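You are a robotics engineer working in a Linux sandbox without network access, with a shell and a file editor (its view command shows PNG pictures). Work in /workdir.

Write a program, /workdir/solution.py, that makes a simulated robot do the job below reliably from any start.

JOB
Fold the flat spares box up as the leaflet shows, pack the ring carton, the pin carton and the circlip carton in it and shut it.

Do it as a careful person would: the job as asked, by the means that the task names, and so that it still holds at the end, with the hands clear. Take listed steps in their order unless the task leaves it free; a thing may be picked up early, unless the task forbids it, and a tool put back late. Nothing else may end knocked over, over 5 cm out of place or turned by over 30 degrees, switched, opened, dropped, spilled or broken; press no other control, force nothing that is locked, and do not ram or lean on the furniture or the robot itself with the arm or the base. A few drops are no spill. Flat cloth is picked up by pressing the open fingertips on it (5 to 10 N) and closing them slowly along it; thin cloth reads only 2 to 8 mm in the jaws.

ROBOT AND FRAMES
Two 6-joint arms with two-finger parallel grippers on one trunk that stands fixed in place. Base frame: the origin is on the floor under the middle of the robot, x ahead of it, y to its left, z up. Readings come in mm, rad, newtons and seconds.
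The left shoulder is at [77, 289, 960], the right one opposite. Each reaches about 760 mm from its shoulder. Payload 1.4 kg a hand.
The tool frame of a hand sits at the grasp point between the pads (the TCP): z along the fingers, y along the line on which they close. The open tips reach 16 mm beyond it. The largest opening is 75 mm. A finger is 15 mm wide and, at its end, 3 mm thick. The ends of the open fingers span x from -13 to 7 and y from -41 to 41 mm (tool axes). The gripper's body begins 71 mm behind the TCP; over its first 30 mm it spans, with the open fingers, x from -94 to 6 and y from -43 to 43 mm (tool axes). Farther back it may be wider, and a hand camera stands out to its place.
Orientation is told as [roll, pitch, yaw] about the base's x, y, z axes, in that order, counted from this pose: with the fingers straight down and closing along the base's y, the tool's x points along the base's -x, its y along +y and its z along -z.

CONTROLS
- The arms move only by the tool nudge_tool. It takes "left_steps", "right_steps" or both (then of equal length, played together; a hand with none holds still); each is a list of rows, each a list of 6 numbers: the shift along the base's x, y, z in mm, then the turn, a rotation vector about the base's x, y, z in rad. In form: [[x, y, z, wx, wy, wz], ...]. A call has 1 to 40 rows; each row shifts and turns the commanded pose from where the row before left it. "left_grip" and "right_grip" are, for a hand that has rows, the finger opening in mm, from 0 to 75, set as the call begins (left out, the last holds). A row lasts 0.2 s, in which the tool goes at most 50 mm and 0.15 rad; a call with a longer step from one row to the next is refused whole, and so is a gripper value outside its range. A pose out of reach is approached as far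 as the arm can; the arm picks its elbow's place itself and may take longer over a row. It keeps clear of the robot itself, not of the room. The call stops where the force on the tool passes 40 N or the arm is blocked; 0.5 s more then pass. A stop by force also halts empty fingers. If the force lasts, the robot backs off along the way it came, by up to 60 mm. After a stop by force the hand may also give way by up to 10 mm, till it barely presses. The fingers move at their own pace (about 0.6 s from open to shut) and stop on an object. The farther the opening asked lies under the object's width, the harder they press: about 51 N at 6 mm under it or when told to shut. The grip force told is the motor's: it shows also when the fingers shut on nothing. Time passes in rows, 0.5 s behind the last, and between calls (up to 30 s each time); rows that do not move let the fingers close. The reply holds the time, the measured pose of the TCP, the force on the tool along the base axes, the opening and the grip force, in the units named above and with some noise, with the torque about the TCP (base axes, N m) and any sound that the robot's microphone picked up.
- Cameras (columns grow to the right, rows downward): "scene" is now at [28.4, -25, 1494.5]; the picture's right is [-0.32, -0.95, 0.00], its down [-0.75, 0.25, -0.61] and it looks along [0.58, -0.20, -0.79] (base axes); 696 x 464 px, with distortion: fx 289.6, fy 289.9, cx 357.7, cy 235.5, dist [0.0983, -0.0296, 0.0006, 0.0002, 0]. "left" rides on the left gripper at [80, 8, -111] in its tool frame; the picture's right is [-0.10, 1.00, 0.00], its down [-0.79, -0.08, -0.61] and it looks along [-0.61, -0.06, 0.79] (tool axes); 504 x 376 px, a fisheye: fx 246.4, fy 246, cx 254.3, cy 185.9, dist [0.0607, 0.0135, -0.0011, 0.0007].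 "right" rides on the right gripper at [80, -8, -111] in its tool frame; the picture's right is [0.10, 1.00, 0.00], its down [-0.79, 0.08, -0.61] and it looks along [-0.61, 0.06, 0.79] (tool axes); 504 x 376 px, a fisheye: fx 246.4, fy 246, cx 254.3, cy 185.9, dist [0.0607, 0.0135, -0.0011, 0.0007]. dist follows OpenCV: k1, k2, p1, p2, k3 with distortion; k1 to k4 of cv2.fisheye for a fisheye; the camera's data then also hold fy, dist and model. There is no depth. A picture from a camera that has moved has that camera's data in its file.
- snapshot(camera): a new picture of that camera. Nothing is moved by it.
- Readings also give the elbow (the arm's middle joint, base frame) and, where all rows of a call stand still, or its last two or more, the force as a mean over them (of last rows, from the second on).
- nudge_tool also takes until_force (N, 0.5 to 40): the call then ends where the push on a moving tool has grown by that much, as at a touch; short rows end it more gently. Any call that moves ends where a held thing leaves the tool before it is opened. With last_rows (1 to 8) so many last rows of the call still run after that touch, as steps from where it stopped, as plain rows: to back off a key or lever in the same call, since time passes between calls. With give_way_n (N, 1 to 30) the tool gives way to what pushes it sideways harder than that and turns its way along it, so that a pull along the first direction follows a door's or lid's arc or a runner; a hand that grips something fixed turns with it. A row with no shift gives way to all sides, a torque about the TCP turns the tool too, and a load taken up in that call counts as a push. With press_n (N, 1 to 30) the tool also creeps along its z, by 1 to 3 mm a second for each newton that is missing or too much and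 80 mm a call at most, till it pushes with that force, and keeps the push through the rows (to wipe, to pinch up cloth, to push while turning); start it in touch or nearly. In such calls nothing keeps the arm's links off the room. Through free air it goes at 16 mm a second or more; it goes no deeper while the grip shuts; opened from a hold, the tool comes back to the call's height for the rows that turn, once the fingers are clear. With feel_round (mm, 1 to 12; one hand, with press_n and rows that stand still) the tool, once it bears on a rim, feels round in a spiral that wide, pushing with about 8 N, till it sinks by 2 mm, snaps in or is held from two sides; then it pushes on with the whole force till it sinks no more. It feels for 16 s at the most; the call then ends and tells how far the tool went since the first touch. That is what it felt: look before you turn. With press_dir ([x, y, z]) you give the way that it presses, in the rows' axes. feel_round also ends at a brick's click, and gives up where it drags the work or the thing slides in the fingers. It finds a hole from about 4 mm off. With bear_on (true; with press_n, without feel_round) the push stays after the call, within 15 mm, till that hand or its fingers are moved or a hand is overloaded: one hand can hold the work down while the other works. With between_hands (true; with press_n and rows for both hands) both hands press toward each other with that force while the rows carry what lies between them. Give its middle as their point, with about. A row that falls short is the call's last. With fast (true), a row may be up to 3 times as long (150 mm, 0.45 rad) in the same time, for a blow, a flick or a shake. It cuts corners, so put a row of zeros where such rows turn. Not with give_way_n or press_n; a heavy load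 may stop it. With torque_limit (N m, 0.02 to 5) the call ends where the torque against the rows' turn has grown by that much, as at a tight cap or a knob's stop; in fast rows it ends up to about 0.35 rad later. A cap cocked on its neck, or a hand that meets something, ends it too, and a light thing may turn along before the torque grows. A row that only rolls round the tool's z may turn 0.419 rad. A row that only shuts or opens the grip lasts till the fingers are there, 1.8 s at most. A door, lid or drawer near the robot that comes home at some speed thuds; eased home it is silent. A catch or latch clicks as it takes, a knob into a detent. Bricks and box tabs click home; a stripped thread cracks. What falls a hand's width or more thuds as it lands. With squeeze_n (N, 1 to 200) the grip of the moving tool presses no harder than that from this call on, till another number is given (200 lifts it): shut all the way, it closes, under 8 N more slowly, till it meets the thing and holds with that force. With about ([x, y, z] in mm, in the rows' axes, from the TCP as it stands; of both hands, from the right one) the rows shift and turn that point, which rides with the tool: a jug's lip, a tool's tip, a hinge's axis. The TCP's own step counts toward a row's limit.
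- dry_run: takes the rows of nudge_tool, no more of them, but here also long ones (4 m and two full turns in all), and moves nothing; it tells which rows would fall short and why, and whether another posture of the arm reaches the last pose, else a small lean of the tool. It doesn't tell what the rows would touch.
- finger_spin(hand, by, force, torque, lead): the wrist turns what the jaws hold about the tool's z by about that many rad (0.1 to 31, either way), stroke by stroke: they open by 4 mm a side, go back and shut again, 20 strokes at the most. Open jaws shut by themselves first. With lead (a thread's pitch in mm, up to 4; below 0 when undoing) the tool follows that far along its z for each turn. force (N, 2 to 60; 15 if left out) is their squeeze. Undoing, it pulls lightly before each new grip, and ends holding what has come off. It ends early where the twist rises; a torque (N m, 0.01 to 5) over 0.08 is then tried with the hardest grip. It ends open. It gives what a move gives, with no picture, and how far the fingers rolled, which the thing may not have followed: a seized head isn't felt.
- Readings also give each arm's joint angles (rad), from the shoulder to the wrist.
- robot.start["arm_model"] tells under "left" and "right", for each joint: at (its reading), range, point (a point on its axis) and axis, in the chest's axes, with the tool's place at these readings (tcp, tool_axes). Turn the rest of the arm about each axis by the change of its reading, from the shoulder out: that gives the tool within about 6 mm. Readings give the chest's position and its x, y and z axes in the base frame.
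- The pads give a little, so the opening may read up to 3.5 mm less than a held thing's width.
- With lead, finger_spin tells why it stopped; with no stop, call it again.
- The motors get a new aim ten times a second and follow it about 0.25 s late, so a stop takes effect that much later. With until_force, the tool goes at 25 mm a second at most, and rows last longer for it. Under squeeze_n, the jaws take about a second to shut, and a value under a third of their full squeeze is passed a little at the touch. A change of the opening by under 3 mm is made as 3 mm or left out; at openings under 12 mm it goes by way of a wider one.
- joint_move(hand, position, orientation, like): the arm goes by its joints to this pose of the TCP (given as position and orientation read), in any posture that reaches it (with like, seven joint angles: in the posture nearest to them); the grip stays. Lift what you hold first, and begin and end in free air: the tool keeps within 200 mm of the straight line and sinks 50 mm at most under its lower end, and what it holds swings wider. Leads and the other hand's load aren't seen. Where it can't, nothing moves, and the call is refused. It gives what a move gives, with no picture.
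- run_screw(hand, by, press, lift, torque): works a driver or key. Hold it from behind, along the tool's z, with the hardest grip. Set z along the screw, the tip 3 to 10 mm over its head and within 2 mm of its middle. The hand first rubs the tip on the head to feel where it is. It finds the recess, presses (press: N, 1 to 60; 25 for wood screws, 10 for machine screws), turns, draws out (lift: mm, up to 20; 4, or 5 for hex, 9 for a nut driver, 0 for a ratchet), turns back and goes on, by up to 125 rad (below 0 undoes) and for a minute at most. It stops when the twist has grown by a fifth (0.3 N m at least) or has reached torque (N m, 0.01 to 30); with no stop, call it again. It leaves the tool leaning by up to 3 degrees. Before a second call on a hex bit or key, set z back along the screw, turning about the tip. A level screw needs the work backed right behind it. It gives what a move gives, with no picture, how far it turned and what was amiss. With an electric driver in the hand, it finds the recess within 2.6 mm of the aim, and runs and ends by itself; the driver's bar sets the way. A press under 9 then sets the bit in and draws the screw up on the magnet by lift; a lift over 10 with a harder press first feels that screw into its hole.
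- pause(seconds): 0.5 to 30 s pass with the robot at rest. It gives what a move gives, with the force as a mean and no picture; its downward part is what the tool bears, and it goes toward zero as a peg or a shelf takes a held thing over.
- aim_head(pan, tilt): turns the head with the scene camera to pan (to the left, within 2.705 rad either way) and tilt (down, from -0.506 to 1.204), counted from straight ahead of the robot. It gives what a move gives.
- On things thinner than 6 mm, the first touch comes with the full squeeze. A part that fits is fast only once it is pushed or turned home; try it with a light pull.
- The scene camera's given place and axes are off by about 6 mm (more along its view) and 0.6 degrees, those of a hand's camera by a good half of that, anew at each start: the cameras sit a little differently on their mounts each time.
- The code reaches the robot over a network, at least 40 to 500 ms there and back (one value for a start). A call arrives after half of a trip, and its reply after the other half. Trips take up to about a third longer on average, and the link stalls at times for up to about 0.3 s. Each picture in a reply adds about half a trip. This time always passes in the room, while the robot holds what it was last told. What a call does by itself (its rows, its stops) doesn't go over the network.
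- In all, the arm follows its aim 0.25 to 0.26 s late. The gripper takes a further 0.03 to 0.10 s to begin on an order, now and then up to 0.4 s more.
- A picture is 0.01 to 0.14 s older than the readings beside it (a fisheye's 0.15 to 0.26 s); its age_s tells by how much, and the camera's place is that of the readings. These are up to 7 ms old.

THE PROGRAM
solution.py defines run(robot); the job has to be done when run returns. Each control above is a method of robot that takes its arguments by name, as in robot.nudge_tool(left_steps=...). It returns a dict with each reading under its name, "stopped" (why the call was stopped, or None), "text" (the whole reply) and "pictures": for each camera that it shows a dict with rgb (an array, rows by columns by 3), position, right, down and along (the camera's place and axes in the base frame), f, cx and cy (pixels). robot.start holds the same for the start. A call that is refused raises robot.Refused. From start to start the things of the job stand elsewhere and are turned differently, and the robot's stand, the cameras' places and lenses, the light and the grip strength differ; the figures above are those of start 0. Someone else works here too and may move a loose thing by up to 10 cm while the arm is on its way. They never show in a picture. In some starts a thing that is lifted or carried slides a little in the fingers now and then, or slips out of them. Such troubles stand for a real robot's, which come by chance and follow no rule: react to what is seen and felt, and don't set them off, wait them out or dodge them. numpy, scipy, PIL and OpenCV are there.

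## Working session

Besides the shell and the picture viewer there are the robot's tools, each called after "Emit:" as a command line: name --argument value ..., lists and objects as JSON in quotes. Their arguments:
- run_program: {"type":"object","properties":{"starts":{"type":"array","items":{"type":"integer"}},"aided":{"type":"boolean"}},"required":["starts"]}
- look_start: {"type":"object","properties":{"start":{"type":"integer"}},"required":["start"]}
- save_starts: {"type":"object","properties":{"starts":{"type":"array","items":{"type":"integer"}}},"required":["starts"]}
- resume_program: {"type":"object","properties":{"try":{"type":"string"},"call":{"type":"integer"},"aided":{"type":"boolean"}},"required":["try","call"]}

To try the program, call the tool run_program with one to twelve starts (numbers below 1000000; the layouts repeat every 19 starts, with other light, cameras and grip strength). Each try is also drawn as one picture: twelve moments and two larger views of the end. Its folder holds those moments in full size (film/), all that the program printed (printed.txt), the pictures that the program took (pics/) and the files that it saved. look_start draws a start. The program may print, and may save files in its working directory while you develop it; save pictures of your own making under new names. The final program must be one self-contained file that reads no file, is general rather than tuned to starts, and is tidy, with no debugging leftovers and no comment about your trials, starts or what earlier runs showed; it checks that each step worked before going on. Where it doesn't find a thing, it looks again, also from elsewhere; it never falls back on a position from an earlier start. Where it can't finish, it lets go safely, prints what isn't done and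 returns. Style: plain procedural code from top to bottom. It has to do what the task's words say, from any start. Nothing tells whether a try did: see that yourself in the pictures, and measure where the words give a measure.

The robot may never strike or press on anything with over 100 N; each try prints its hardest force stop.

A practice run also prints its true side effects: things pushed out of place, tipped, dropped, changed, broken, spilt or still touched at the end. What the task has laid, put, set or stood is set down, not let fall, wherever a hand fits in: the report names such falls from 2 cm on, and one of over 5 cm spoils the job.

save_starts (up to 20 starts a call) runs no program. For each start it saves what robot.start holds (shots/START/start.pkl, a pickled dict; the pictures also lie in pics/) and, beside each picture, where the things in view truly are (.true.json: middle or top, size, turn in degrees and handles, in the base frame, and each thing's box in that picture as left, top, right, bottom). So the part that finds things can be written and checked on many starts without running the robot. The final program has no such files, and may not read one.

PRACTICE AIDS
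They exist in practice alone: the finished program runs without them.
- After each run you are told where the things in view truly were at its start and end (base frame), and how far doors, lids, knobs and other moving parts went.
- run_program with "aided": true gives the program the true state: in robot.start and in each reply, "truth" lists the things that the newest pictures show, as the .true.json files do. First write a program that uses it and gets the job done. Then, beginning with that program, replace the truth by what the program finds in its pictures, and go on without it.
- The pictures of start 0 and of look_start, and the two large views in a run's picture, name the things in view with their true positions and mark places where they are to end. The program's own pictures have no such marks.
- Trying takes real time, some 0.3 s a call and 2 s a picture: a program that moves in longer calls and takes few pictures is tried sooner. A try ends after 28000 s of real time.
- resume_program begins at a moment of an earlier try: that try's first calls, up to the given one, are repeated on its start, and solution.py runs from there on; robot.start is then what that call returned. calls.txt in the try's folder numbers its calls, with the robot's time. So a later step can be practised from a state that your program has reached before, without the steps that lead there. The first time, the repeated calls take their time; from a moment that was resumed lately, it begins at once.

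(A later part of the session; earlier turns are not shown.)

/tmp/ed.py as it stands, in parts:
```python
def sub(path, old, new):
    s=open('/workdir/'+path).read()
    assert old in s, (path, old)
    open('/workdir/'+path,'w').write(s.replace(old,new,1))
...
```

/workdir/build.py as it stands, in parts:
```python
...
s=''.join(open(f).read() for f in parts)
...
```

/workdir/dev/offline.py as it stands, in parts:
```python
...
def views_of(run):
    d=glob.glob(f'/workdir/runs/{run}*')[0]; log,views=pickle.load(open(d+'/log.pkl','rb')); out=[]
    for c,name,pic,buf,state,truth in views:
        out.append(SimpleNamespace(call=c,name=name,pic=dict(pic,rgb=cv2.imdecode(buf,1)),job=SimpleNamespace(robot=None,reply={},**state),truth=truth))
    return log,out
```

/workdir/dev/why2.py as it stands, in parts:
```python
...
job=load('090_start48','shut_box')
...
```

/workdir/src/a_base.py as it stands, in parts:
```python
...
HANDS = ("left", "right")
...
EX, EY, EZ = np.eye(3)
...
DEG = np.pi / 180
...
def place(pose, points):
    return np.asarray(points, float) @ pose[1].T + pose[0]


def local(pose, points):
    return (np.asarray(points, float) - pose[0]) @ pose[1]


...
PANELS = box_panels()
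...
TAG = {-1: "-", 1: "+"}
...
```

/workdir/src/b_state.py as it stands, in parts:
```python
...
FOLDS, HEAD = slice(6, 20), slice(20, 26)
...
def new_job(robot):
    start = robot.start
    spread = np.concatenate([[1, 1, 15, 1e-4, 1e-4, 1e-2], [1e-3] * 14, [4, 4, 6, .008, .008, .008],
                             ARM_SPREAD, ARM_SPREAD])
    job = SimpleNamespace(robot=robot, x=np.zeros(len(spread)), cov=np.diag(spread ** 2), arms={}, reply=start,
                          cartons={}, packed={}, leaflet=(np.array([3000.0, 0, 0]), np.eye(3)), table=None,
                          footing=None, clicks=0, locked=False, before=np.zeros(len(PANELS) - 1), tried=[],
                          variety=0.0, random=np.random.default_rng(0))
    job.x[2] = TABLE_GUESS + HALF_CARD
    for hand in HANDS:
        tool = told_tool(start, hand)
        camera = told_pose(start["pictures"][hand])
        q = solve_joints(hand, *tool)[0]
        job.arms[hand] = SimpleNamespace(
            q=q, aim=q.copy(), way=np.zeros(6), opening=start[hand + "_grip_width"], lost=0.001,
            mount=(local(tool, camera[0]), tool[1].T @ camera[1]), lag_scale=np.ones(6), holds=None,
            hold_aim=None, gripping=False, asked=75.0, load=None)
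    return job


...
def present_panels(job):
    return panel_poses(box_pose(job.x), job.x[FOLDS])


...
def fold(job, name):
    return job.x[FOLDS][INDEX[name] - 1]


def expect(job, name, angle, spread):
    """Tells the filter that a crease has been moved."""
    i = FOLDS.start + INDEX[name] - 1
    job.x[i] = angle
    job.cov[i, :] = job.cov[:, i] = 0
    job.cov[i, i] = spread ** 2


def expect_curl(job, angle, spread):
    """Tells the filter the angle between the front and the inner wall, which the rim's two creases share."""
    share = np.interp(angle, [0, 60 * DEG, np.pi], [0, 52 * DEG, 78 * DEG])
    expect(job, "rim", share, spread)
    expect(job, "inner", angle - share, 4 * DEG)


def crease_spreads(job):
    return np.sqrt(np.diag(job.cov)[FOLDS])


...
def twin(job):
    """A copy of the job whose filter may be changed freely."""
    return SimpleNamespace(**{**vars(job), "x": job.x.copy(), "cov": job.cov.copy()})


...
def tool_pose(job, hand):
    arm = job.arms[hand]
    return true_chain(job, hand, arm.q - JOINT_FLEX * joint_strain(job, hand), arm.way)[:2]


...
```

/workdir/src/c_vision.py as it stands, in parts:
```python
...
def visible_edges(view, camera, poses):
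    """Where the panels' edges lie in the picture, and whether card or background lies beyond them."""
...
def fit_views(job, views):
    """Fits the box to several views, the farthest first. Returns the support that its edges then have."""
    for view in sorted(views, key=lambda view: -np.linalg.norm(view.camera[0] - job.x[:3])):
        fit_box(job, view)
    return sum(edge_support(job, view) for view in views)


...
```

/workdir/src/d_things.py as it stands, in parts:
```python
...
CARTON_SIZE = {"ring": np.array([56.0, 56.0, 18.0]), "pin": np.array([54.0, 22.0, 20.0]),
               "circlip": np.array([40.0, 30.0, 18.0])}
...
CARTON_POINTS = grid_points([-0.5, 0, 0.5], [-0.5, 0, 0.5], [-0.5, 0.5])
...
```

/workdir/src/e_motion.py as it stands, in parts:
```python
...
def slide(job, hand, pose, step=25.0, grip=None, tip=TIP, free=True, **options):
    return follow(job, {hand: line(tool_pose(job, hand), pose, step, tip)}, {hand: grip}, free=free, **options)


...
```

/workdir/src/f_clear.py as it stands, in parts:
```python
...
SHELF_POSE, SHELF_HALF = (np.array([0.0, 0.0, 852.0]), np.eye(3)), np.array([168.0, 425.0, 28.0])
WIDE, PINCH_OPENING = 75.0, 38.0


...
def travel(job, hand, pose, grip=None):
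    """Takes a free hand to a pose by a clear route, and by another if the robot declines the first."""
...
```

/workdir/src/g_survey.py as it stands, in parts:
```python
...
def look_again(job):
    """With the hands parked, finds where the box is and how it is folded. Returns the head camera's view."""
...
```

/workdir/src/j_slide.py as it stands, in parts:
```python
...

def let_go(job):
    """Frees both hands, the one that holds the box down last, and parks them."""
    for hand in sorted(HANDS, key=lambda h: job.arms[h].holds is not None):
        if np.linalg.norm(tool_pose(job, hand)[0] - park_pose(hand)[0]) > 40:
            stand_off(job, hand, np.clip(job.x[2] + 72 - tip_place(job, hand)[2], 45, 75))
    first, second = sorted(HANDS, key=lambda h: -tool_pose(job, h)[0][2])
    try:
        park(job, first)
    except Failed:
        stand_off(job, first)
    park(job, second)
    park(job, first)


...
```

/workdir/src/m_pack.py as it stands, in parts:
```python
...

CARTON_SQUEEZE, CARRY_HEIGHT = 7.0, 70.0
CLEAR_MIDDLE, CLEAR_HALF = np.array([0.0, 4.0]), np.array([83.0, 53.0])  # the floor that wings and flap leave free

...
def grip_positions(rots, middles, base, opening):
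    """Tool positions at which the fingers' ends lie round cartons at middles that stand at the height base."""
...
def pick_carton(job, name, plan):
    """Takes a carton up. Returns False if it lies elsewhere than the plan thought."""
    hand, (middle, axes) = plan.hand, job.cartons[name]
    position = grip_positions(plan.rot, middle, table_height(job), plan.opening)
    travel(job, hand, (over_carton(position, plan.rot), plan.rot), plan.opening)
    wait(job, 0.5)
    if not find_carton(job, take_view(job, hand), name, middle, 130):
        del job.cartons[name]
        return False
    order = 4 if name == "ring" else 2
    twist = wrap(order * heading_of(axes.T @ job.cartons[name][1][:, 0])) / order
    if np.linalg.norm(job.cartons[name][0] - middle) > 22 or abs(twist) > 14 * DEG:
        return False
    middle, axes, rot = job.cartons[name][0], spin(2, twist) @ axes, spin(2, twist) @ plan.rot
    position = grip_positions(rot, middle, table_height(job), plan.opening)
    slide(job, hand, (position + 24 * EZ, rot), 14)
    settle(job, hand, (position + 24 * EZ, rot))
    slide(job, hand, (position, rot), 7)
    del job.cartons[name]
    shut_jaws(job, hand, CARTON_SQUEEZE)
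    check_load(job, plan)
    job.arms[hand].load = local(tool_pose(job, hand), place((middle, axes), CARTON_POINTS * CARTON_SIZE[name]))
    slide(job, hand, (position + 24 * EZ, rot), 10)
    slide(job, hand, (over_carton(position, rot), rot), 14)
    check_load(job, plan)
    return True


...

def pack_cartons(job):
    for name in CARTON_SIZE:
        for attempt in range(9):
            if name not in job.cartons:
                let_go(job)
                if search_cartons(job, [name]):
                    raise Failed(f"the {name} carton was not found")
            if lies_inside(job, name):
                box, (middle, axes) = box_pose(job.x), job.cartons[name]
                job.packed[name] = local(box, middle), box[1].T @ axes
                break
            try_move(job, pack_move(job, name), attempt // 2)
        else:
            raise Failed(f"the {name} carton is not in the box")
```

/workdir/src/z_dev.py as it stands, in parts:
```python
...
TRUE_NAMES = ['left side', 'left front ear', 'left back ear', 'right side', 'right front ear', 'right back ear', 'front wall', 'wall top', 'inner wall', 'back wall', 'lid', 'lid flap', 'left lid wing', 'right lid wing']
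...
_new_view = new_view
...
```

```bash
cd /workdir && cat src/z_dev.py dev/all.py dev/common.py build.py p; ls dev; ls runs | tail -30; df -h /workdir | tail -1
```

```text
# ---------------------------------------------------------------- DEV HARNESS
import pickle, copy, base64, time, traceback
np.set_printoptions(precision=1, suppress=True, linewidth=200)
DEV = SimpleNamespace(calls=0, log=[], truth={}, views=[], moved=True, step='')


_out = open('out.txt', 'w')
_print = print


def print(*a, **k):
    _print(*a, file=_out, flush=True)


class Proxy:
    def __init__(self, robot):
        self._r = robot
        self.start = robot.start
        self.Refused = robot.Refused

    def __getattr__(self, name):
        f = getattr(self._r, name)

        def call(**kw):
            DEV.calls += 1
            r = f(**kw)
            if name == 'snapshot' and DEV.moved:
                DEV.truth = {}
            DEV.moved = name != 'snapshot'
            for t in r.get('truth', []) or []:
                DEV.truth[t['name'].replace('flat spares box ', '')] = t
            DEV.log.append((DEV.calls, name, kw, {k: v for k, v in r.items() if k != 'pictures'}))
            if name != 'snapshot':
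                extra = [l for l in r['text'].split('\n') if not l.startswith(('clock', 'left_', 'right_', 'chest', 'head pan', 'left joints', 'right joints', 'stops so far'))]
                if extra:
                    print('   [%d]' % DEV.calls, ' | '.join(extra)[:260])
            return r
        return call


TRUE_NAMES = ['left side', 'left front ear', 'left back ear', 'right side', 'right front ear', 'right back ear', 'front wall', 'wall top', 'inner wall', 'back wall', 'lid', 'lid flap', 'left lid wing', 'right lid wing']
SHORT = ['s-', 'fe-', 'be-', 's+', 'fe+', 'be+', 'fr', 'rim', 'in', 'bk', 'lid', 'flp', 'w-', 'w+']


def frozen(job):
    return {k: copy.deepcopy(v) for k, v in vars(job).items() if k not in ('robot', 'reply')}


_new_view = new_view


def new_view(job, name, picture):
    ok, buf = cv2.imencode('.png', picture['rgb'])
    DEV.views.append((DEV.calls, name, {k: v for k, v in picture.items() if k != 'rgb'}, buf, frozen(job), dict(DEV.truth)))
    return _new_view(job, name, picture)


def ckpt(job, label, step=None, quiet=False):
    pickle.dump((DEV.calls, frozen(job), step or label), open('ckpt_%s.pkl' % label, 'wb'))
    if not quiet: print('--- %s at call %d, clock %.0f' % (label, DEV.calls, job.reply.get('clock', 0)))


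def dev_job(robot):
    robot = Proxy(robot)
    if RESUME is None:
        return new_job(robot), None
    label, blob = RESUME
    DEV.calls, state, step = pickle.loads(base64.b64decode(blob))
    label = label or step
    [vars(a).setdefault('asked', 75.0) for a in state['arms'].values()]
    state.setdefault('before', state['x'][FOLDS].copy())
    state.setdefault('footing', cv2.convexHull(np.array([[200,-190],[400,-180],[630,0],[630,400],[250,150]],np.float32)))
    return SimpleNamespace(robot=robot, reply=robot.start, **state), label


def run(robot):
    job, label = dev_job(robot)
    try:
        for name, step in DEV_STEPS:
            if label is not None and name != label:
                continue
            label = None
            ckpt(job, name)
            DEV.step = name
            step(job)
        ckpt(job, 'end')
        let_go(job)
    except Exception:
        print(''.join(l for l in traceback.format_exc(limit=-4).splitlines(True) if l.startswith('  File') or not l.startswith(' ')))
        ckpt(job, 'fail')
    finally:
        pickle.dump((DEV.log, DEV.views), open('log.pkl', 'wb'))

def tipbox(job,h,T=TIP): return local(box_pose(job.x),tip_place(job,h,T))
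def tr(name): return DEV.truth.get(TRUE_NAMES[SHORT.index(name)],{}).get('now',np.nan)
def tb():
    b=DEV.truth.get('flat spares box'); return b['centre']+[b['yaw'],b['tilt']] if b else [0]*5
def cheat(job):
    for n,k in zip(TRUE_NAMES,PANELS[1:]):
        t=DEV.truth.get(n,{}).get('now')
        if t is not None: expect(job,k.name,t*DEG,1*DEG)
def trs(job=None):
    s=''
    for i,k in enumerate(SHORT):
        t=tr(k); e=job.x[FOLDS][i]/DEG if job else t
        if abs(t-DEV.shown.get(k,0))>2.5 or abs(t-e)>6: s+=' %s %.0f'%(k,t)+('/%.0f'%e if abs(t-e)>2.5 else '')+('MISS' if abs(t-e)>12 else ''); DEV.shown[k]=t
    return s+(' TILT %.0f'%tb()[4] if tb()[4]>1 else '')
DEV.shown={}; DEV.cheat=True; DEV.extra=True; DEV.verbose=False
def snap(job,*names):
    for n in names: take_picture(job,n)
def note(job,hand,tag=''):
    b=tb(); print('%4d %s %s box %.0f %.0f y%.0f (%+.0f %+.0f %+.0f)'%(DEV.calls,hand[0],tag,b[0],b[1],b[3],job.x[0]-b[0],job.x[1]-b[1],wrap(job.x[5]-b[3]*DEG)/DEG)+trs(job))
_glance=glance; _look_again=look_again; _read=read_creases; _fit_share=fit_share
def fit_share(views):
    DEV.share=' '.join('%d/%d'%(v.fit.shown,v.fit.sought) for v in views); return _fit_share(views)
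def glance(job,hand):
    try: return _glance(job,hand)
    finally: note(job,hand,DEV.share)
def look_again(job):
    try: return _look_again(job)
    finally: note(job,'A',DEV.share)
_find_plan=find_plan
def find_plan(job,move):
    t=time.process_time(); name=move.planner.__name__[5:]+' '+getattr(move,'panel',getattr(move,'name',''))
    try: p=_find_plan(job,move)
    finally: t=time.process_time()-t
    B=box_pose(job.x)[1]
    print('%4d >> %s: %s %.1f/%.1f at %s z %s hold %s %s var %.1f %.0fs'%(DEV.calls,name,p.hand[0],getattr(p,'cost',0),p.total,np.round(getattr(p,'at',getattr(p,'slot',0))),(B.T@p.rot[:,2]*100).round(),getattr(p,'spot',[0,0])[:2],(B.T@getattr(p,'hold_rot',B)[:,2]*100).round(),job.variety,t))
    return p
_slide_box=slide_box
def slide_box(job,piece):
    print('%4d >> slide %s at %s from %s to %s'%(DEV.calls,piece.hand[0],piece.spot,(piece.route[0]/[1,1,DEG]).round(),(piece.route[-1]/[1,1,DEG]).round())); _slide_box(job,piece)
_try_move=try_move
def try_move(job,move,attempt):
    ckpt(job,'%d'%DEV.calls,DEV.step,True); _try_move(job,move,attempt)
def _failed(self,*a):
    Exception.__init__(self,*a); print('%4d !! %s'%(DEV.calls,a[0]),trs())
Failed.__init__=_failed
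_lean_on=lean_on
def lean_on(job,plan,point,force,rows=5):
    _lean_on(job,plan,point,force,rows)
    if DEV.verbose: print('       lean',np.array(point,float),force,'at',box_tip(job,plan),trs())
_push_along=push_along
def push_along(job,plan,track,*a):
    r=_push_along(job,plan,track,*a); print('       pushed %.0f%% %.1f N'%(100*r[0]/(len(track.points)-1),np.linalg.norm(r[1])),trs()); return r
DEV_STEPS=[(f.__name__,f) for _,f in STEPS]

def DEVSHOW(job,move,plan,tag):
    arm=job.arms[plan.hand]; way=PANELS[INDEX[move.crease]].way; i,o=pry_tips(job,move,plan.rot,arm.opening); i,o=tipbox(job,plan.hand,i),tipbox(job,plan.hand,o)
    _print('%s%s[w%.1f g%.0f z%.0f I%.0f,%.1f O%.0f,%.1f t%.0f]'%('\n      ' if tag=='press' else '',tag,arm.opening,job.reply[plan.hand+'_grip_force'],job.reply[plan.hand+'_wrist_force'][2],way@i,i[2],way@o,o[2],tr(SHORT[INDEX[move.crease]-1])),end=' ',file=_out,flush=True)
#!/usr/bin/env python3
"""build.py EXPERIMENT [RUN LABEL]: joins src/*.py and a dev script into solution.py"""
import sys,glob,base64,pickle
parts=[f for f in sorted(glob.glob('/workdir/src/[a-y]_*.py'))]
s=''.join(open(f).read() for f in parts)
if sys.argv[1]!='final':
    res='None'
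    if len(sys.argv)>2:
        d=sorted(glob.glob('/workdir/runs/'+(sys.argv[2] if '_' in sys.argv[2] else '%03d_*'%int(sys.argv[2]))))[0]
        if sys.argv[3][0]=='v':
            v=[v for v in pickle.load(open(d+'/log.pkl','rb'))[1] if v[0]==int(sys.argv[3][1:])][0]
            b=pickle.dumps((v[0],v[4],'x'))
        else: b=open(f'{d}/ckpt_{sys.argv[3]}.pkl','rb').read()
        res=repr((sys.argv[4] if len(sys.argv)>4 else '',base64.b64encode(b).decode())); print('resume',d.split('/')[-1],'call',pickle.loads(b)[0])
    s+='\n\nRESUME = '+res+'\n'+open('/workdir/src/z_dev.py').read()+open('/workdir/dev/common.py').read()+'\n\n'+open(f'/workdir/dev/{sys.argv[1]}.py').read()
open('/workdir/solution.py','w').write(s.rstrip()+'\n')
compile(s,'solution.py','exec')
import os,builtins,dis,types
os.makedirs('/tmp/chk',exist_ok=True); os.chdir('/tmp/chk'); g={'__name__':'x'}; code=compile(s,'solution.py','exec'); exec(code,g)
def names(c):
    for i in dis.get_instructions(c):
        if i.opname=='LOAD_GLOBAL' and i.argval not in g and not hasattr(builtins,i.argval): print('UNDEFINED',i.argval,'in',c.co_name)
    for k in c.co_consts:
        if isinstance(k,types.CodeType): names(k)
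names(code)
#!/bin/bash
n=${1:-$(ls /workdir/runs | tail -1 | cut -c1-3)}
for d in /workdir/runs/${n}*; do echo "== $(basename $d)"; grep -v '^$' $d/out.txt | grep -E "${3:-.}" | cut -c1-${2:-230}; done
a1.py
aimwhy.py
all.py
bench.py
bench_show.py
blocked.py
bodyfit.py
bodyfit2.py
calls.py
carton_track.py
common.py
detect.py
detect2.py
dry.py
ed.py
errfit.py
exp1.py
exp2.py
exp3.py
fing.py
flatfit.py
front.py
front4.py
geo.py
kin.py
lagfit.py
leads.py
lib.py
lidlib.py
lidwhy.py
lifts.py
maps.py
mont.py
offline.py
pic.py
pinches.py
pinslide.py
plans.py
press.py
pressmap.py
pressmap2.py
pry.py
pry1.py
pry2.py
rate.py
rect.py
refine.py
relook.py
reroll.py
resets.py
roll.py
roll1.py
roll2.py
roll3.py
rollstat.py
rollsum.py
rolltrace.py
scan.py
sides.py
sil.py
slip.py
src_old
src_old2
stiff.py
stuck.py
tables.py
top.py
trace.py
why.py
why2.py
why3.py
whypin.py
wingmap.py
x1.py
x2.py
x3.py
x4.py
x5.py
x6.py
x7.py
x8.py
x9.py
y1.py
y2.py
y3.py
y4.py
y5.py
y6.py
y7.py
y8.py
y9.py
z1.py
z2.py
108_start77
109_start77
110_start77
111_start77
112_start77
113_start87
113_start88
113_start89
113_start90
113_start91
113_start92
113_start93
113_start94
113_start95
113_start96
113_start97
113_start98
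114_start120
114_start121
114_start122
114_start123
114_start124
114_start125
114_start126
114_start127
114_start128
114_start129
114_start93
114_start98
115_start120
/dev/vda        252G   17G   65G  21% /
```

```bash
cd /workdir && cat dev/bench.py dev/bench_show.py dev/offline.py dev/pic.py dev/relook.py
```

```text
"""bench.py VARIANT RUNGLOB: the crease search on recorded views against the truth"""
exec(open('/workdir/dev/offline.py').read())
import time
cv2.setNumThreads(1)
var=sys.argv[1]; res=[]
s=open('/workdir/src/c_vision.py').read()
if 'L' in var:
    exec(s[s.index('def read_crease('):s.index('def read_creases')].replace("((angle_of(trial) - angle_of(job)) / before) ** 2 / 2","3 * np.log1p(((angle_of(trial) - angle_of(job)) / before) ** 2 / 2)"))
if 'F' in var:
    def fit_views(job,views):
        for view in sorted(views,key=lambda v:-np.linalg.norm(v.camera[0]-job.x[:3])): fit_box(job,view)
        return sum(edge_support(job,view) for view in views)
for d in sorted(glob.glob('/workdir/runs/'+sys.argv[2])):
    run=os.path.basename(d); log,V=views_of(run); i=0
    while i<len(V)-2:
        g=V[i:i+3]
        if g[2].call-g[0].call==2 and len({v.name for v in g})==3:
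            i+=3; job=g[0].job
            if crease_spreads(job).max()<9*DEG: continue
            T={}; [T.update(v.truth) for v in g]
            t=np.array([T.get(n,{}).get('now',np.nan) for n in TRUE_NAMES])
            doubted=crease_spreads(job)>9*DEG
            if (np.abs(t-job.x[FOLDS]/DEG)[~doubted]>12).any(): continue
            views=[_new_view(u.job,u.name,u.pic) for u in g]
            t0=time.process_time(); _read(job,views)
            res.append((run,g[0].call,t,job.x[FOLDS]/DEG,doubted,_fit_share(views),time.process_time()-t0))
        else: i+=1
pickle.dump(res,open('/tmp/bench_%s.pkl'%var,'wb'))
import sys,pickle,numpy as np
S=['s-','fe-','be-','s+','fe+','be+','fr','rim','in','bk','lid','flp','w-','w+']
for var in sys.argv[1:]:
    R=pickle.load(open('/tmp/bench_%s.pkl'%var,'rb')); out=[]; E=[]
    for run,c,t,e,d,sh,tt in R:
        err=np.abs(t-e); err[7]=abs(t[7]+t[8]-e[7]-e[8]); err[8]=0
        E+=list(err[d&np.isfinite(err)])
        out+=['%s:%d %s %.0f/%.0f'%(run[9:],c,S[k],t[k],e[k]) for k in np.flatnonzero(err>12)]
    E=np.array(E); print(var,len(R),'groups; mean %.2f >6: %d >12: %d; share<.65: %d, mean %.3f; cpu %.1f'%(np.minimum(E,15).mean(),(E>6).sum(),len(out),sum(r[5]<.65 for r in R),np.mean([r[5] for r in R]),np.mean([r[6] for r in R]))); print('   ','; '.join(out))
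"""loads the built solution without running it; make(start) gives a job at the true layout"""
import sys,pickle,json,glob,os
os.chdir('/tmp'); src=open('/workdir/solution.py').read(); exec(compile(src,'solution.py','exec')); print=_print
def make(s):
    st=pickle.load(open(f'/workdir/shots/{s}/start.pkl','rb')); job=new_job(SimpleNamespace(start=st))
    T={}
    for f in glob.glob(f'/workdir/shots/{s}/**/*.true.json',recursive=True):
        for t in json.load(open(f))['things']: T[t['name']]=t
    b=T['flat spares box']; job.x[[0,1,5]]=*b['centre'][:2],b['yaw']*DEG
    view=_new_view(job,'scene',st['pictures']['scene']); find_leaflet(job,view)
    job.table=(np.array([-500.,-1000]),10.,np.ones((200,200),np.float32))
    job.cartons={k[:-7]:(np.array(t['centre']),spin(2,t['yaw']*DEG)) for k,t in T.items() if 'carton' in k}
    for h in HANDS: job.arms[h].q=solve_joints(h,*park_pose(h))[0]
    return job
def load(run,label):
    d=glob.glob(f'/workdir/runs/{run}*')[0]; n,state,_=pickle.load(open(f'{d}/ckpt_{label}.pkl','rb'))
    state.setdefault('tried',[])
    return SimpleNamespace(robot=None,reply={},**state)
def views_of(run):
    d=glob.glob(f'/workdir/runs/{run}*')[0]; log,views=pickle.load(open(d+'/log.pkl','rb')); out=[]
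    for c,name,pic,buf,state,truth in views:
        out.append(SimpleNamespace(call=c,name=name,pic=dict(pic,rgb=cv2.imdecode(buf,1)),job=SimpleNamespace(robot=None,reply={},**state),truth=truth))
    return log,out
"""pic.py RUN CALL...: the views taken at these calls with the model's edges drawn in"""
exec(open('/workdir/dev/offline.py').read())
log,V=views_of(sys.argv[1]); out=[]
for c in map(int,sys.argv[2:]):
    v=min(V,key=lambda v:abs(v.call-c)); view=_new_view(v.job,v.name,v.pic); im=np.ascontiguousarray(v.pic['rgb'][...,::-1])
    e=visible_edges(view,view.camera,present_panels(v.job))
    im=cv2.resize(im,None,fx=1.4,fy=1.4)
    for p in e.pixels: cv2.circle(im,tuple(((p+.5)*1.4).astype(int)),1,(0,255,0),-1)
    cv2.putText(im,'%d %s'%(v.call,v.name),(5,20),0,0.6,(0,0,255),2)
    out.append(cv2.resize(im,(705,526)) if v.name=='scene' else im[:526,:705])
out+=[out[0]*0]*(len(out)%2)
cv2.imwrite('/workdir/pic.png',np.vstack([np.hstack(out[i:i+2]) for i in range(0,len(out),2)]))
"""relook.py RUN FIRSTCALL CKPT: runs look_again offline on recorded views"""
exec(open('/workdir/dev/offline.py').read())
import time
log,V=views_of(sys.argv[1]); V=[v for v in V if v.call>=int(sys.argv[2])]
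job=V[0].job; job.before=load(sys.argv[1],sys.argv[3]).x[FOLDS].copy()
print('before',(job.before/DEG).round(),'\nnow',(job.x[FOLDS]/DEG).round(),[(v.call,v.name) for v in V])
it=iter(V)
def take_view(job,name):
    v=next(it); return _new_view(job,v.name,v.pic)
def aim_head(job,pan): pass
def loosen0(*a): pass
t=time.process_time(); _look_again(job); print((job.x[FOLDS]/DEG).round(),job.x[[0,1]],job.x[5]/DEG,time.process_time()-t)
```

```bash
cd /workdir && cat > dev/cache.py <<'EOF'
"""cache.py RUNGLOB TAG: every hypothesis of the crease search on recorded views"""
exec(open('/workdir/dev/offline.py').read())
cv2.setNumThreads(1); res=[]
for d in sorted(glob.glob('/workdir/runs/'+sys.argv[1])):
    run=os.path.basename(d); log,V=views_of(run); i=0
    while i<len(V)-2:
        g=V[i:i+3]
        if g[2].call-g[0].call==2 and len({v.name for v in g})==3:
            i+=3; job=g[0].job
            if crease_spreads(job).max()<9*DEG: continue
            T={}; [T.update(v.truth) for v in g]
            t=np.array([T.get(n,{}).get('now',np.nan) for n in TRUE_NAMES])
            doubted=crease_spreads(job)>9*DEG
            for k in np.flatnonzero((np.abs(t-job.x[FOLDS]/DEG)>12)&~doubted): expect(job,PANELS[k+1].name,t[k]*DEG,5*DEG)
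            views=[_new_view(u.job,u.name,u.pic) for u in g]
            for k in np.flatnonzero(doubted):
                name=PANELS[k+1].name
                if name=='inner' or not np.isfinite(t[k]): continue
                curl=name=='rim'; ang=lambda s: fold(s,name)+curl*fold(s,'inner'); true=(t[k]+curl*t[k+1 if curl else k])*DEG
                sup=lambda s,a,sp: expect_curl(s,a,sp) if curl else expect(s,name,a,sp)
                H=[]
                for a in (ang(job),*np.arange(-12,{"rim":181,"back":97,"lid":97}.get(name,121),12)*DEG):
                    tr_=twin(job); sup(tr_,a,7*DEG); fit_views(tr_,views)
                    H.append((tr_.x.copy(),ang(tr_),crease_spreads(tr_)[k],[v.card for v in views]))
                res.append(dict(run=run,call=g[0].call,k=k,true=true,prior=ang(job),spread=crease_spreads(job)[k],H=H,states=[v.state for v in views]))
                best=min(H,key=lambda h:abs(h[1]-true)); sup(job,best[1],5*DEG)
        else: i+=1
pickle.dump(res,open('/tmp/cache_%s.pkl'%sys.argv[2],'wb'))
EOF
python3 - <<'EOF'
exec(open('/workdir/dev/ed.py').read())
sub('src/b_state.py','hold_aim=None, gripping=False, asked=75.0, load=None)','hold_aim=None, gripping=False, asked=75.0, load=None, taken=None)')
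sub('src/m_pack.py','''    job.arms[hand].load = local(tool_pose(job, hand), place((middle, axes), CARTON_POINTS * CARTON_SIZE[name]))
''','''    arm.taken = tool_pose(job, hand)
    arm.load = local(arm.taken, place((middle, axes), CARTON_POINTS * CARTON_SIZE[name]))
''')
sub('src/m_pack.py','''    hand, (middle, axes) = plan.hand, job.cartons[name]
    position = grip_positions(plan.rot''','''    hand, arm, (middle, axes) = plan.hand, job.arms[plan.hand], job.cartons[name]
    position = grip_positions(plan.rot''')
sub('src/j_slide.py','''def let_go(job):
    """Frees both hands, the one that holds the box down last, and parks them."""
    for hand in sorted(HANDS, key=lambda h: job.arms[h].holds is not None):
''','''def put_back(job, hand):
    """Sets a carton that a hand still holds up in the air down where it was taken."""
    arm = job.arms[hand]
    if arm.load is None or arm.opening < 12 or place(tool_pose(job, hand), arm.load)[:, 2].min() < job.x[2] + 10:
        return
    position, rot = arm.taken
    if np.linalg.norm((tool_pose(job, hand)[0] - position)[:2]) > 60:
        travel(job, hand, (position + CARRY_HEIGHT * EZ, rot))
    slide(job, hand, (position + 20 * EZ, rot), 14)
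    slide(job, hand, (position - EZ, rot), 6, free=False, rest=1)


def let_go(job):
    """Frees both hands, the one that holds the box down last, and parks them."""
    for hand in sorted(HANDS, key=lambda h: job.arms[h].holds is not None):
        put_back(job, hand)
''')
sub('src/m_pack.py','''def pack_cartons(job):
''','''def pack_cartons(job):
    let_go(job)
    look_again(job)
''')
sub('src/m_pack.py','''CARTON_SQUEEZE, CARRY_HEIGHT = 7.0, 70.0
''','''CARTON_SQUEEZE = 7.0
''')
sub('src/f_clear.py','''WIDE, PINCH_OPENING = 75.0, 38.0
''','''WIDE, PINCH_OPENING, CARRY_HEIGHT = 75.0, 38.0, 70.0
''')
sub('src/z_dev.py',"[vars(a).setdefault('asked', 75.0) for a in state['arms'].values()]","[vars(a).setdefault('asked', 75.0) for a in state['arms'].values()]\n    [vars(a).setdefault('taken', None) for a in state['arms'].values()]")
EOF
./build.py all && (OMP_NUM_THREADS=1 OPENBLAS_NUM_THREADS=1 nohup python3 dev/cache.py '113*' a > /tmp/cache_a.log 2>&1 &) ; (OMP_NUM_THREADS=1 OPENBLAS_NUM_THREADS=1 nohup python3 dev/cache.py '114*' b > /tmp/cache_b.log 2>&1 &); sleep 45; cat /tmp/cache_?.log; ./p 114_start121 150 | tail -22; ./p 114_start124 150 | tail -22
```

```text
 564 A 232/235 box 462 109 y45 (+5 +2 +1)
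 567 >> pack lid: l 0.0/1.6 at [64.  4.  2.] z [ 40. -41. -82.] hold [0, 0] [  0.   0. 100.] var 0.0 1s
 578 l 88/107 box 462 109 y45 (+0 +3 +1)
 589 >> pack lid: r 0.0/1.4 at [16.  4.  2.] z [ 56.  11. -82.] hold [0, 0] [  0.   0. 100.] var 0.0 0s
 602 r 105/119 box 463 109 y45 (-2 +4 +0)
--- shut_box at call 614, clock 1341
 614 >> slide r at [-50. -68.  24.] from [462. 111.  46.] to [440.  45.  -0.]
 618 r 47/140 box 463 109 y45 (-0 +3 +1)
 626 r 128/134 box 438 45 y0 (+0 -0 +1)
 626 >> shut flap: l 0.1/0.8 at 0.0 z [  -0.   -0. -100.] hold [-50. -69.] [ -0.  62. -79.] var 0.0 2s
 630 r 52/152 box 438 45 y0 (+1 +1 +1)
 634 l 92/115 box 438 46 y0 (+1 -0 +0)
       pushed 99% 1.0 N  bk 90 lid 53
       pushed 100% 1.6 N  lid 63
 648 r 67/90 box 439 39 y0 (+1 +3 +1)
       pushed 93% 5.6 N  lid 68 flp 112
       pushed 51% 5.1 N  bk 87 lid 72
       pushed 88% 4.0 N  lid 80 flp 109
       pushed 77% 4.9 N  lid 83 flp 98
       pushed 93% 5.0 N  lid 94 flp 86
 680 A 150/151 box 440 42 y0 (+1 +1 +1) be- 90/82
--- end at call 680, clock 1437
 606 >> shut flap: l 0.1/1.1 at 0.0 z [   0.   -0. -100.] hold [-50. -69.] [  0.  62. -79.] var 0.0 0s
 608 r 153/168 box 396 104 y1 (+0 +3 -0)
 615 l 74/83 box 396 104 y1 (-1 +2 -0) rim 84/80 in 95/99
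       pushed 99% 1.2 N  bk 91 lid 51
       pushed 91% 1.7 N  lid 59
 629 !! the box does not look as it should 
 629 r 54/92 box 396 96 y1 (-1 +10 -0)
 639 A 196/201 box 400 59 y2 (+1 -0 +0) bk 48/44 lid 32/37
 643 A 192/201 box 400 59 y2 (+1 -0 +0)
 643 >> shut flap: l 0.2/1.1 at 0.0 z [   0.   -0. -100.] hold [ 25. -69.] [  0.  62. -79.] var 0.5 0s
 647 r 69/136 box 400 59 y2 (+1 -0 +0)
 654 l 85/85 box 400 59 y2 (+0 -2 +0)
       pushed 98% 0.8 N  bk 91 lid 54
       pushed 93% 1.6 N  lid 61
 667 r 88/92 box 401 52 y3 (-0 +3 +0) be- 92/85
       pushed 92% 5.6 N  flp 114
       pushed 34% 5.4 N  lid 66
       pushed 100% 4.0 N  bk 86 lid 79 flp 110
       pushed 66% 4.0 N  lid 82 flp 101
       pushed 97% 5.0 N  lid 92 flp 87
 698 A 169/172 box 400 53 y3 (+1 +0 +0) be- 89/82
--- end at call 698, clock 1440
```

```bash
cd /workdir && cat dev/rolltrace.py dev/roll3.py; ./p 114_start120 170 | sed -n '/--- fold_ears/,$p' | head -75
```

```text
"""rolltrace.py RUN FIRST LAST"""
exec(open('/workdir/dev/offline.py').read())
log,V=views_of(sys.argv[1]); a,b=int(sys.argv[2]),int(sys.argv[3])
job=[v for v in V if v.call<=a+3][-1].job; B=box_pose(job.x); out=[]
for c,n,kw,r in log:
    if a<=c<=b and n!='snapshot':
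        T={t['name'].replace('flat spares box ',''):t.get('now') for t in r.get('truth',[]) or []}
        h=sys.argv[4] if len(sys.argv)>4 else 'right'
        q=solve_joints(h,*told_tool(r,h))[0]; p,R=true_chain(job,h,q,job.arms[h].way)[:2]; w=r[h+'_grip_width']
        tip=local(B,place((p,R),TIP+np.sign(R[:,1]@B[1][:,1])*EY*w/2))
        f=lambda k:'%.0f'%T[TRUE_NAMES[SHORT.index(k)]] if T.get(TRUE_NAMES[SHORT.index(k)]) is not None else '-'
        print(c,'v%.0f z%.0f w%.0f'%(tip[1],tip[2],w),'s',f('s-'),f('s+'),'e',f('fe-'),f('fe+'),'F',f('fr'),f('rim'),f('in'),(np.array(r[h+'_wrist_force'])@B[1]).round()[1:],'click'*r['text'].count('click'))
def one(job):
    DEV.verbose=False
    job.clicks=0
    try_move(job, roll_move(job), 0)
DEV_STEPS=[('lock_front',one)]
--- fold_ears at call 132, clock 266
 132 >> stroke front ear-: r 0.8/1.3 at [-141. -114.] z [ 68. -11. -72.] hold [32.  0.] [   0.   -0. -100.] var 0.0 1s
 140 r 60/79 box 438 104 y31 (-0 -2 -1) be- 0/12
       pushed 100% 0.6 N  s- 70 fe- 124
 151 r 61/69 box 438 104 y31 (-1 -2 -1) s- 74 fe- 71 be- 0/12
 151 >> slide l at [-102.7  -30.    24. ] from [437. 102.  30.] to [425.  45. -15.]
 155 l 85/89 box 438 104 y31 (-3 -4 -1) be- 0/12MISS
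 163 l 89/91 box 425 47 y-13 (+0 +1 -0) s- 76/74 be- 0/12MISS
 163 >> stroke front ear+: r 1.9/2.4 at [ 141. -114.] z [ -6.  69. -72.] hold [ 0. 20.] [ 19.  -7. -98.] var 0.0 7s
 167 r 85/91 box 425 47 y-13 (-3 +1 -1) be- 0/12MISS
       pushed 100% 0.9 N  s+ 71 fe+ 135
 180 r 8/108 box 425 47 y-13 (-2 -0 -1) be- 0/12MISS fe+ 79/75
 180 >> stroke back ear-: l 0.8/1.3 at [-141.  114.] z [ 51.  -6. -86.] hold [  0. -20.] [-10.  30. -95.] var 0.0 1s
 186 l 93/105 box 425 47 y-13 (-1 -2 -1)
       pushed 99% 0.4 N  s- 64
 196 l 85/85 box 425 47 y-13 (-1 -2 -1)
 196 >> stroke back ear-: l 2.8/3.4 at [-141.  114.] z [ 25. -62. -74.] hold [ 32. -20.] [ 11.  17. -98.] var 0.5 1s
 201 l 90/97 box 425 47 y-13 (-0 -2 -1)
       pushed 100% 0.9 N  be- 144
 216 l 87/89 box 425 47 y-13 (-1 -2 -1) be- 85
 216 >> slide l at [-106.7  -30.    24. ] from [424.  45. -14.] to [425. 105.  -0.]
 220 l 78/83 box 425 47 y-13 (-2 -3 -2)
 228 l 86/88 box 422 107 y0 (+4 +0 -1) s- 76/72
 228 >> stroke back ear+: l 2.7/3.3 at [141. 114.] z [ -4. -69. -72.] hold [-32. -20.] [ 13.  15. -98.] var 0.0 5s
 233 l 62/72 box 422 107 y0 (+5 -4 -0)
       pushed 100% 0.9 N  be+ 140
 246 l 62/90 box 423 107 y0 (+1 -2 -1) s+ 69/60 be+ 81/89
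 246 >> stroke side+: l 0.1/0.5 at [145.   0.] z [ 23. -24. -94.] hold [-32. -20.] [0. 0. 0.] var 0.0 1s
 248 l 55/68 box 423 107 y0 (-1 -2 -1) s+ 69/61 be+ 81/88
       pushed 93% 2.2 N  s+ 92
 257 l 37/63 box 423 107 y0 (-1 -2 -1) s+ 79/50MISS
 265 A 203/236 box 423 107 y0 (-1 -3 -1) be- 85/114MISS s+ 79/54MISS
--- raise_front at call 265, clock 559
 265 >> pry inner: l 0.0/2.4 at [ -15. -171.] z [   0.   -0. -100.] hold [0, 0] [ -0.   0. 100.] var 0.0 0s
 267 l 75/99 box 423 107 y0 (+0 -3 -1) be- 85/115MISS s+ 79/54MISS
 278 l 73/89 box 423 107 y0 (-0 -3 -1) be- 85/115MISS s+ 78/53MISS rim 3
 278 >> slide l at [-102.3  -30.    24. ] from [423. 104.  -1.] to [425.  45.   0.]
 280 l 59/76 box 423 107 y0 (-1 -4 -1) be- 85/115MISS s+ 78/54MISS
 283 !! the box did not follow the hand  s- 92 TILT 2
 291 A 214/214 box 427 49 y3 (-0 -4 -1) s- 76 be- 85/119MISS
 291 >> pry inner: r 0.0/4.6 at [ -15. -171.] z [ 14.  -1. -99.] hold [0, 0] [  0.  -0. 100.] var 1.0 9s
 293 r 99/105 box 427 49 y3 (+0 -3 -1) be- 85/119MISS
 304 r 86/107 box 427 46 y3 (-1 -4 -1) be- 85/119MISS rim 11/18
 304 >> lift inner: r 0.2/1.5 at [ -15. -171.] z [ 32.   7. -95.] hold [-32.  40.] [ 23. -72. -65.] var 1.0 1s
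 309 r 90/101 box 427 46 y3 (-0 -3 -1) be- 85/119MISS
       pushed 99% 2.8 N  s- 70 fe- 80 fe+ 82 fr 66 rim 25 in 11
 327 r 32/91 box 428 46 y3 (-1 -3 -1) s- 70/77 fe- 71 be- 85/119MISS fe+ 79/83 fr 36 rim 13/16 in 4
--- lock_front at call 327, clock 717
 327 >> roll inner: r 0.0/0.4 at 0 z [ 13.  -0. -99.] hold [-32.  40.] [0. 0. 0.] var 0.0 1s
 329 r 82/91 box 428 46 y3 (-2 -3 -1) s- 70/77 be- 85/119MISS
       pushed 94% 8.9 N  fe- 130 s+ 70 fe+ 131 fr 100 rim 48 in 13
 374 !! the box does not look as it should  s- 79 fe- 80 s+ 79 fe+ 80 fr 57 rim 37 in 66
 374 r 68/91 box 428 47 y3 (-2 -4 -1) s- 79/89 fe- 80/90 be- 83/119MISS s+ 79/89 fe+ 80/90 fr 57/90MISS rim 37/80MISS in 66/99MISS
 382 A 270/271 box 427 47 y3 (+0 -3 -0) fe- 80/91 be- 82/122MISS rim 37/60MISS in 66/44MISS
 382 >> roll inner: r 0.1/1.0 at 0 z [ 13.  -0. -99.] hold [-32.  40.] [ 16. -43. -89.] var 0.5 1s
 388 r 64/122 box 427 47 y3 (+0 -3 -0) be- 82/122MISS rim 37/61MISS in 66/44MISS
       pushed 42% 4.3 N  fe- 112 fe+ 110 fr 82 in 63
 411 !! the inner wall was not caught  s- 72 fe- 77 s+ 75 fe+ 79 fr 57 rim 17 in 33
 419 A 216/225 box 427 47 y3 (-0 -2 -0) s- 72/102MISS fe- 77/105MISS be- 81/119MISS rim 17/51MISS in 33/6MISS
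 419 >> roll inner: r 0.2/1.5 at 0 z [ 13.  -0. -99.] hold [ 0. 40.] [ 12. -67. -74.] var 1.0 1s
 425 r 57/127 box 427 46 y3 (+0 -2 +0) s- 72/97MISS fe- 77/105MISS be- 81/118MISS fe+ 79/116MISS rim 17/52MISS in 33/6MISS
       pushed 95% 8.3 N  s- 78 fe- 113 s+ 78 fe+ 109 fr 94 rim 28 in 55
 454 r 20/54 box 428 46 y3 (-0 -2 +0) s- 76/89MISS fe- 78/90 be- 81/118MISS s+ 78/89 fe+ 80/90 fr 55/89MISS rim 31/80MISS in 70/99MISS
 454 !! the inner wall has sprung open 
 462 A 278/279 box 426 47 y3 (+0 -3 -0) s- 76/91MISS fe- 78/88 be- 81/120MISS rim 31/59MISS in 70/43MISS
 462 >> roll inner: r 0.4/1.9 at -12 z [ 26.  -0. -97.] hold [-32.  40.] [ 22. -73. -65.] var 1.5 1s
 468 r 97/147 box 426 47 y3 (+0 -3 -0) s- 76/91MISS fe- 78/88 be- 81/120MISS rim 31/57MISS in 70/45MISS
       pushed 57% 5.3 N  s- 80 fe- 115 fe+ 109 fr 84
 487 !! the inner wall was not caught  s- 72 fe- 77 s+ 75 fe+ 79 fr 37 rim 20 in 42
 495 A 214/214 box 426 46 y3 (-1 -3 -0) s- 72/90MISS fe- 77/109MISS be- 80/117MISS rim 20/53MISS in 42/16MISS
 495 >> roll inner: r 0.6/1.9 at -12 z [ 13.  -0. -99.] hold [ 0. 40.] [ 12. -67. -74.] var 2.0 1s
 501 r 60/102 box 426 46 y3 (-1 -2 -0) s- 72/89MISS fe- 77/108MISS be- 80/117MISS fr 44 rim 20/52MISS in 42/16MISS
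       pushed 86% 8.3 N  s- 76 fe- 112 fe+ 108 fr 94 rim 26 in 51
 529 r 4/49 box 426 47 y4 (+0 -3 -1) s- 77/90MISS fe- 79/89 be- 80/117MISS s+ 78/89 fe+ 80/90 fr 56/90MISS rim 32/80MISS in 70/99MISS
 529 !! the inner wall has sprung open 
```

```bash
cd /workdir && python3 - <<'EOF'
exec(open('/workdir/dev/offline.py').read())
log,V=views_of('114_start120'); out=[]
for c in (417,418,419):
    v=min(V,key=lambda v:abs(v.call-c)); nxt=[u for u in V if u.call>419][0]
    job=v.job; view=_new_view(job,v.name,v.pic); job.x[:20]=nxt.job.x[:20]
    e=visible_edges(view,view.camera,present_panels(job)); im=np.ascontiguousarray(v.pic['rgb'][...,::-1])
    lo=np.maximum(e.pixels.min(0)-15,0).astype(int); hi=(e.pixels.max(0)+15).astype(int); im=im[lo[1]:hi[1],lo[0]:hi[0]]; k=520/max(im.shape[:2])
    im=cv2.resize(im,None,fx=k,fy=k,interpolation=cv2.INTER_CUBIC); raw=im.copy()
    for p,b in zip(e.pixels,e.backed): cv2.circle(im,tuple(((p-lo+.5)*k).astype(int)),1,(0,0,255) if b else (0,255,0),-1)
    pad=lambda a:np.pad(a,((0,521-a.shape[0]),(0,521-a.shape[1]),(0,0)))
    out.append(np.vstack([pad(raw),pad(im)]))
cv2.imwrite('/workdir/pic.png',np.hstack(out))
EOF
```

```text
(no output)
```

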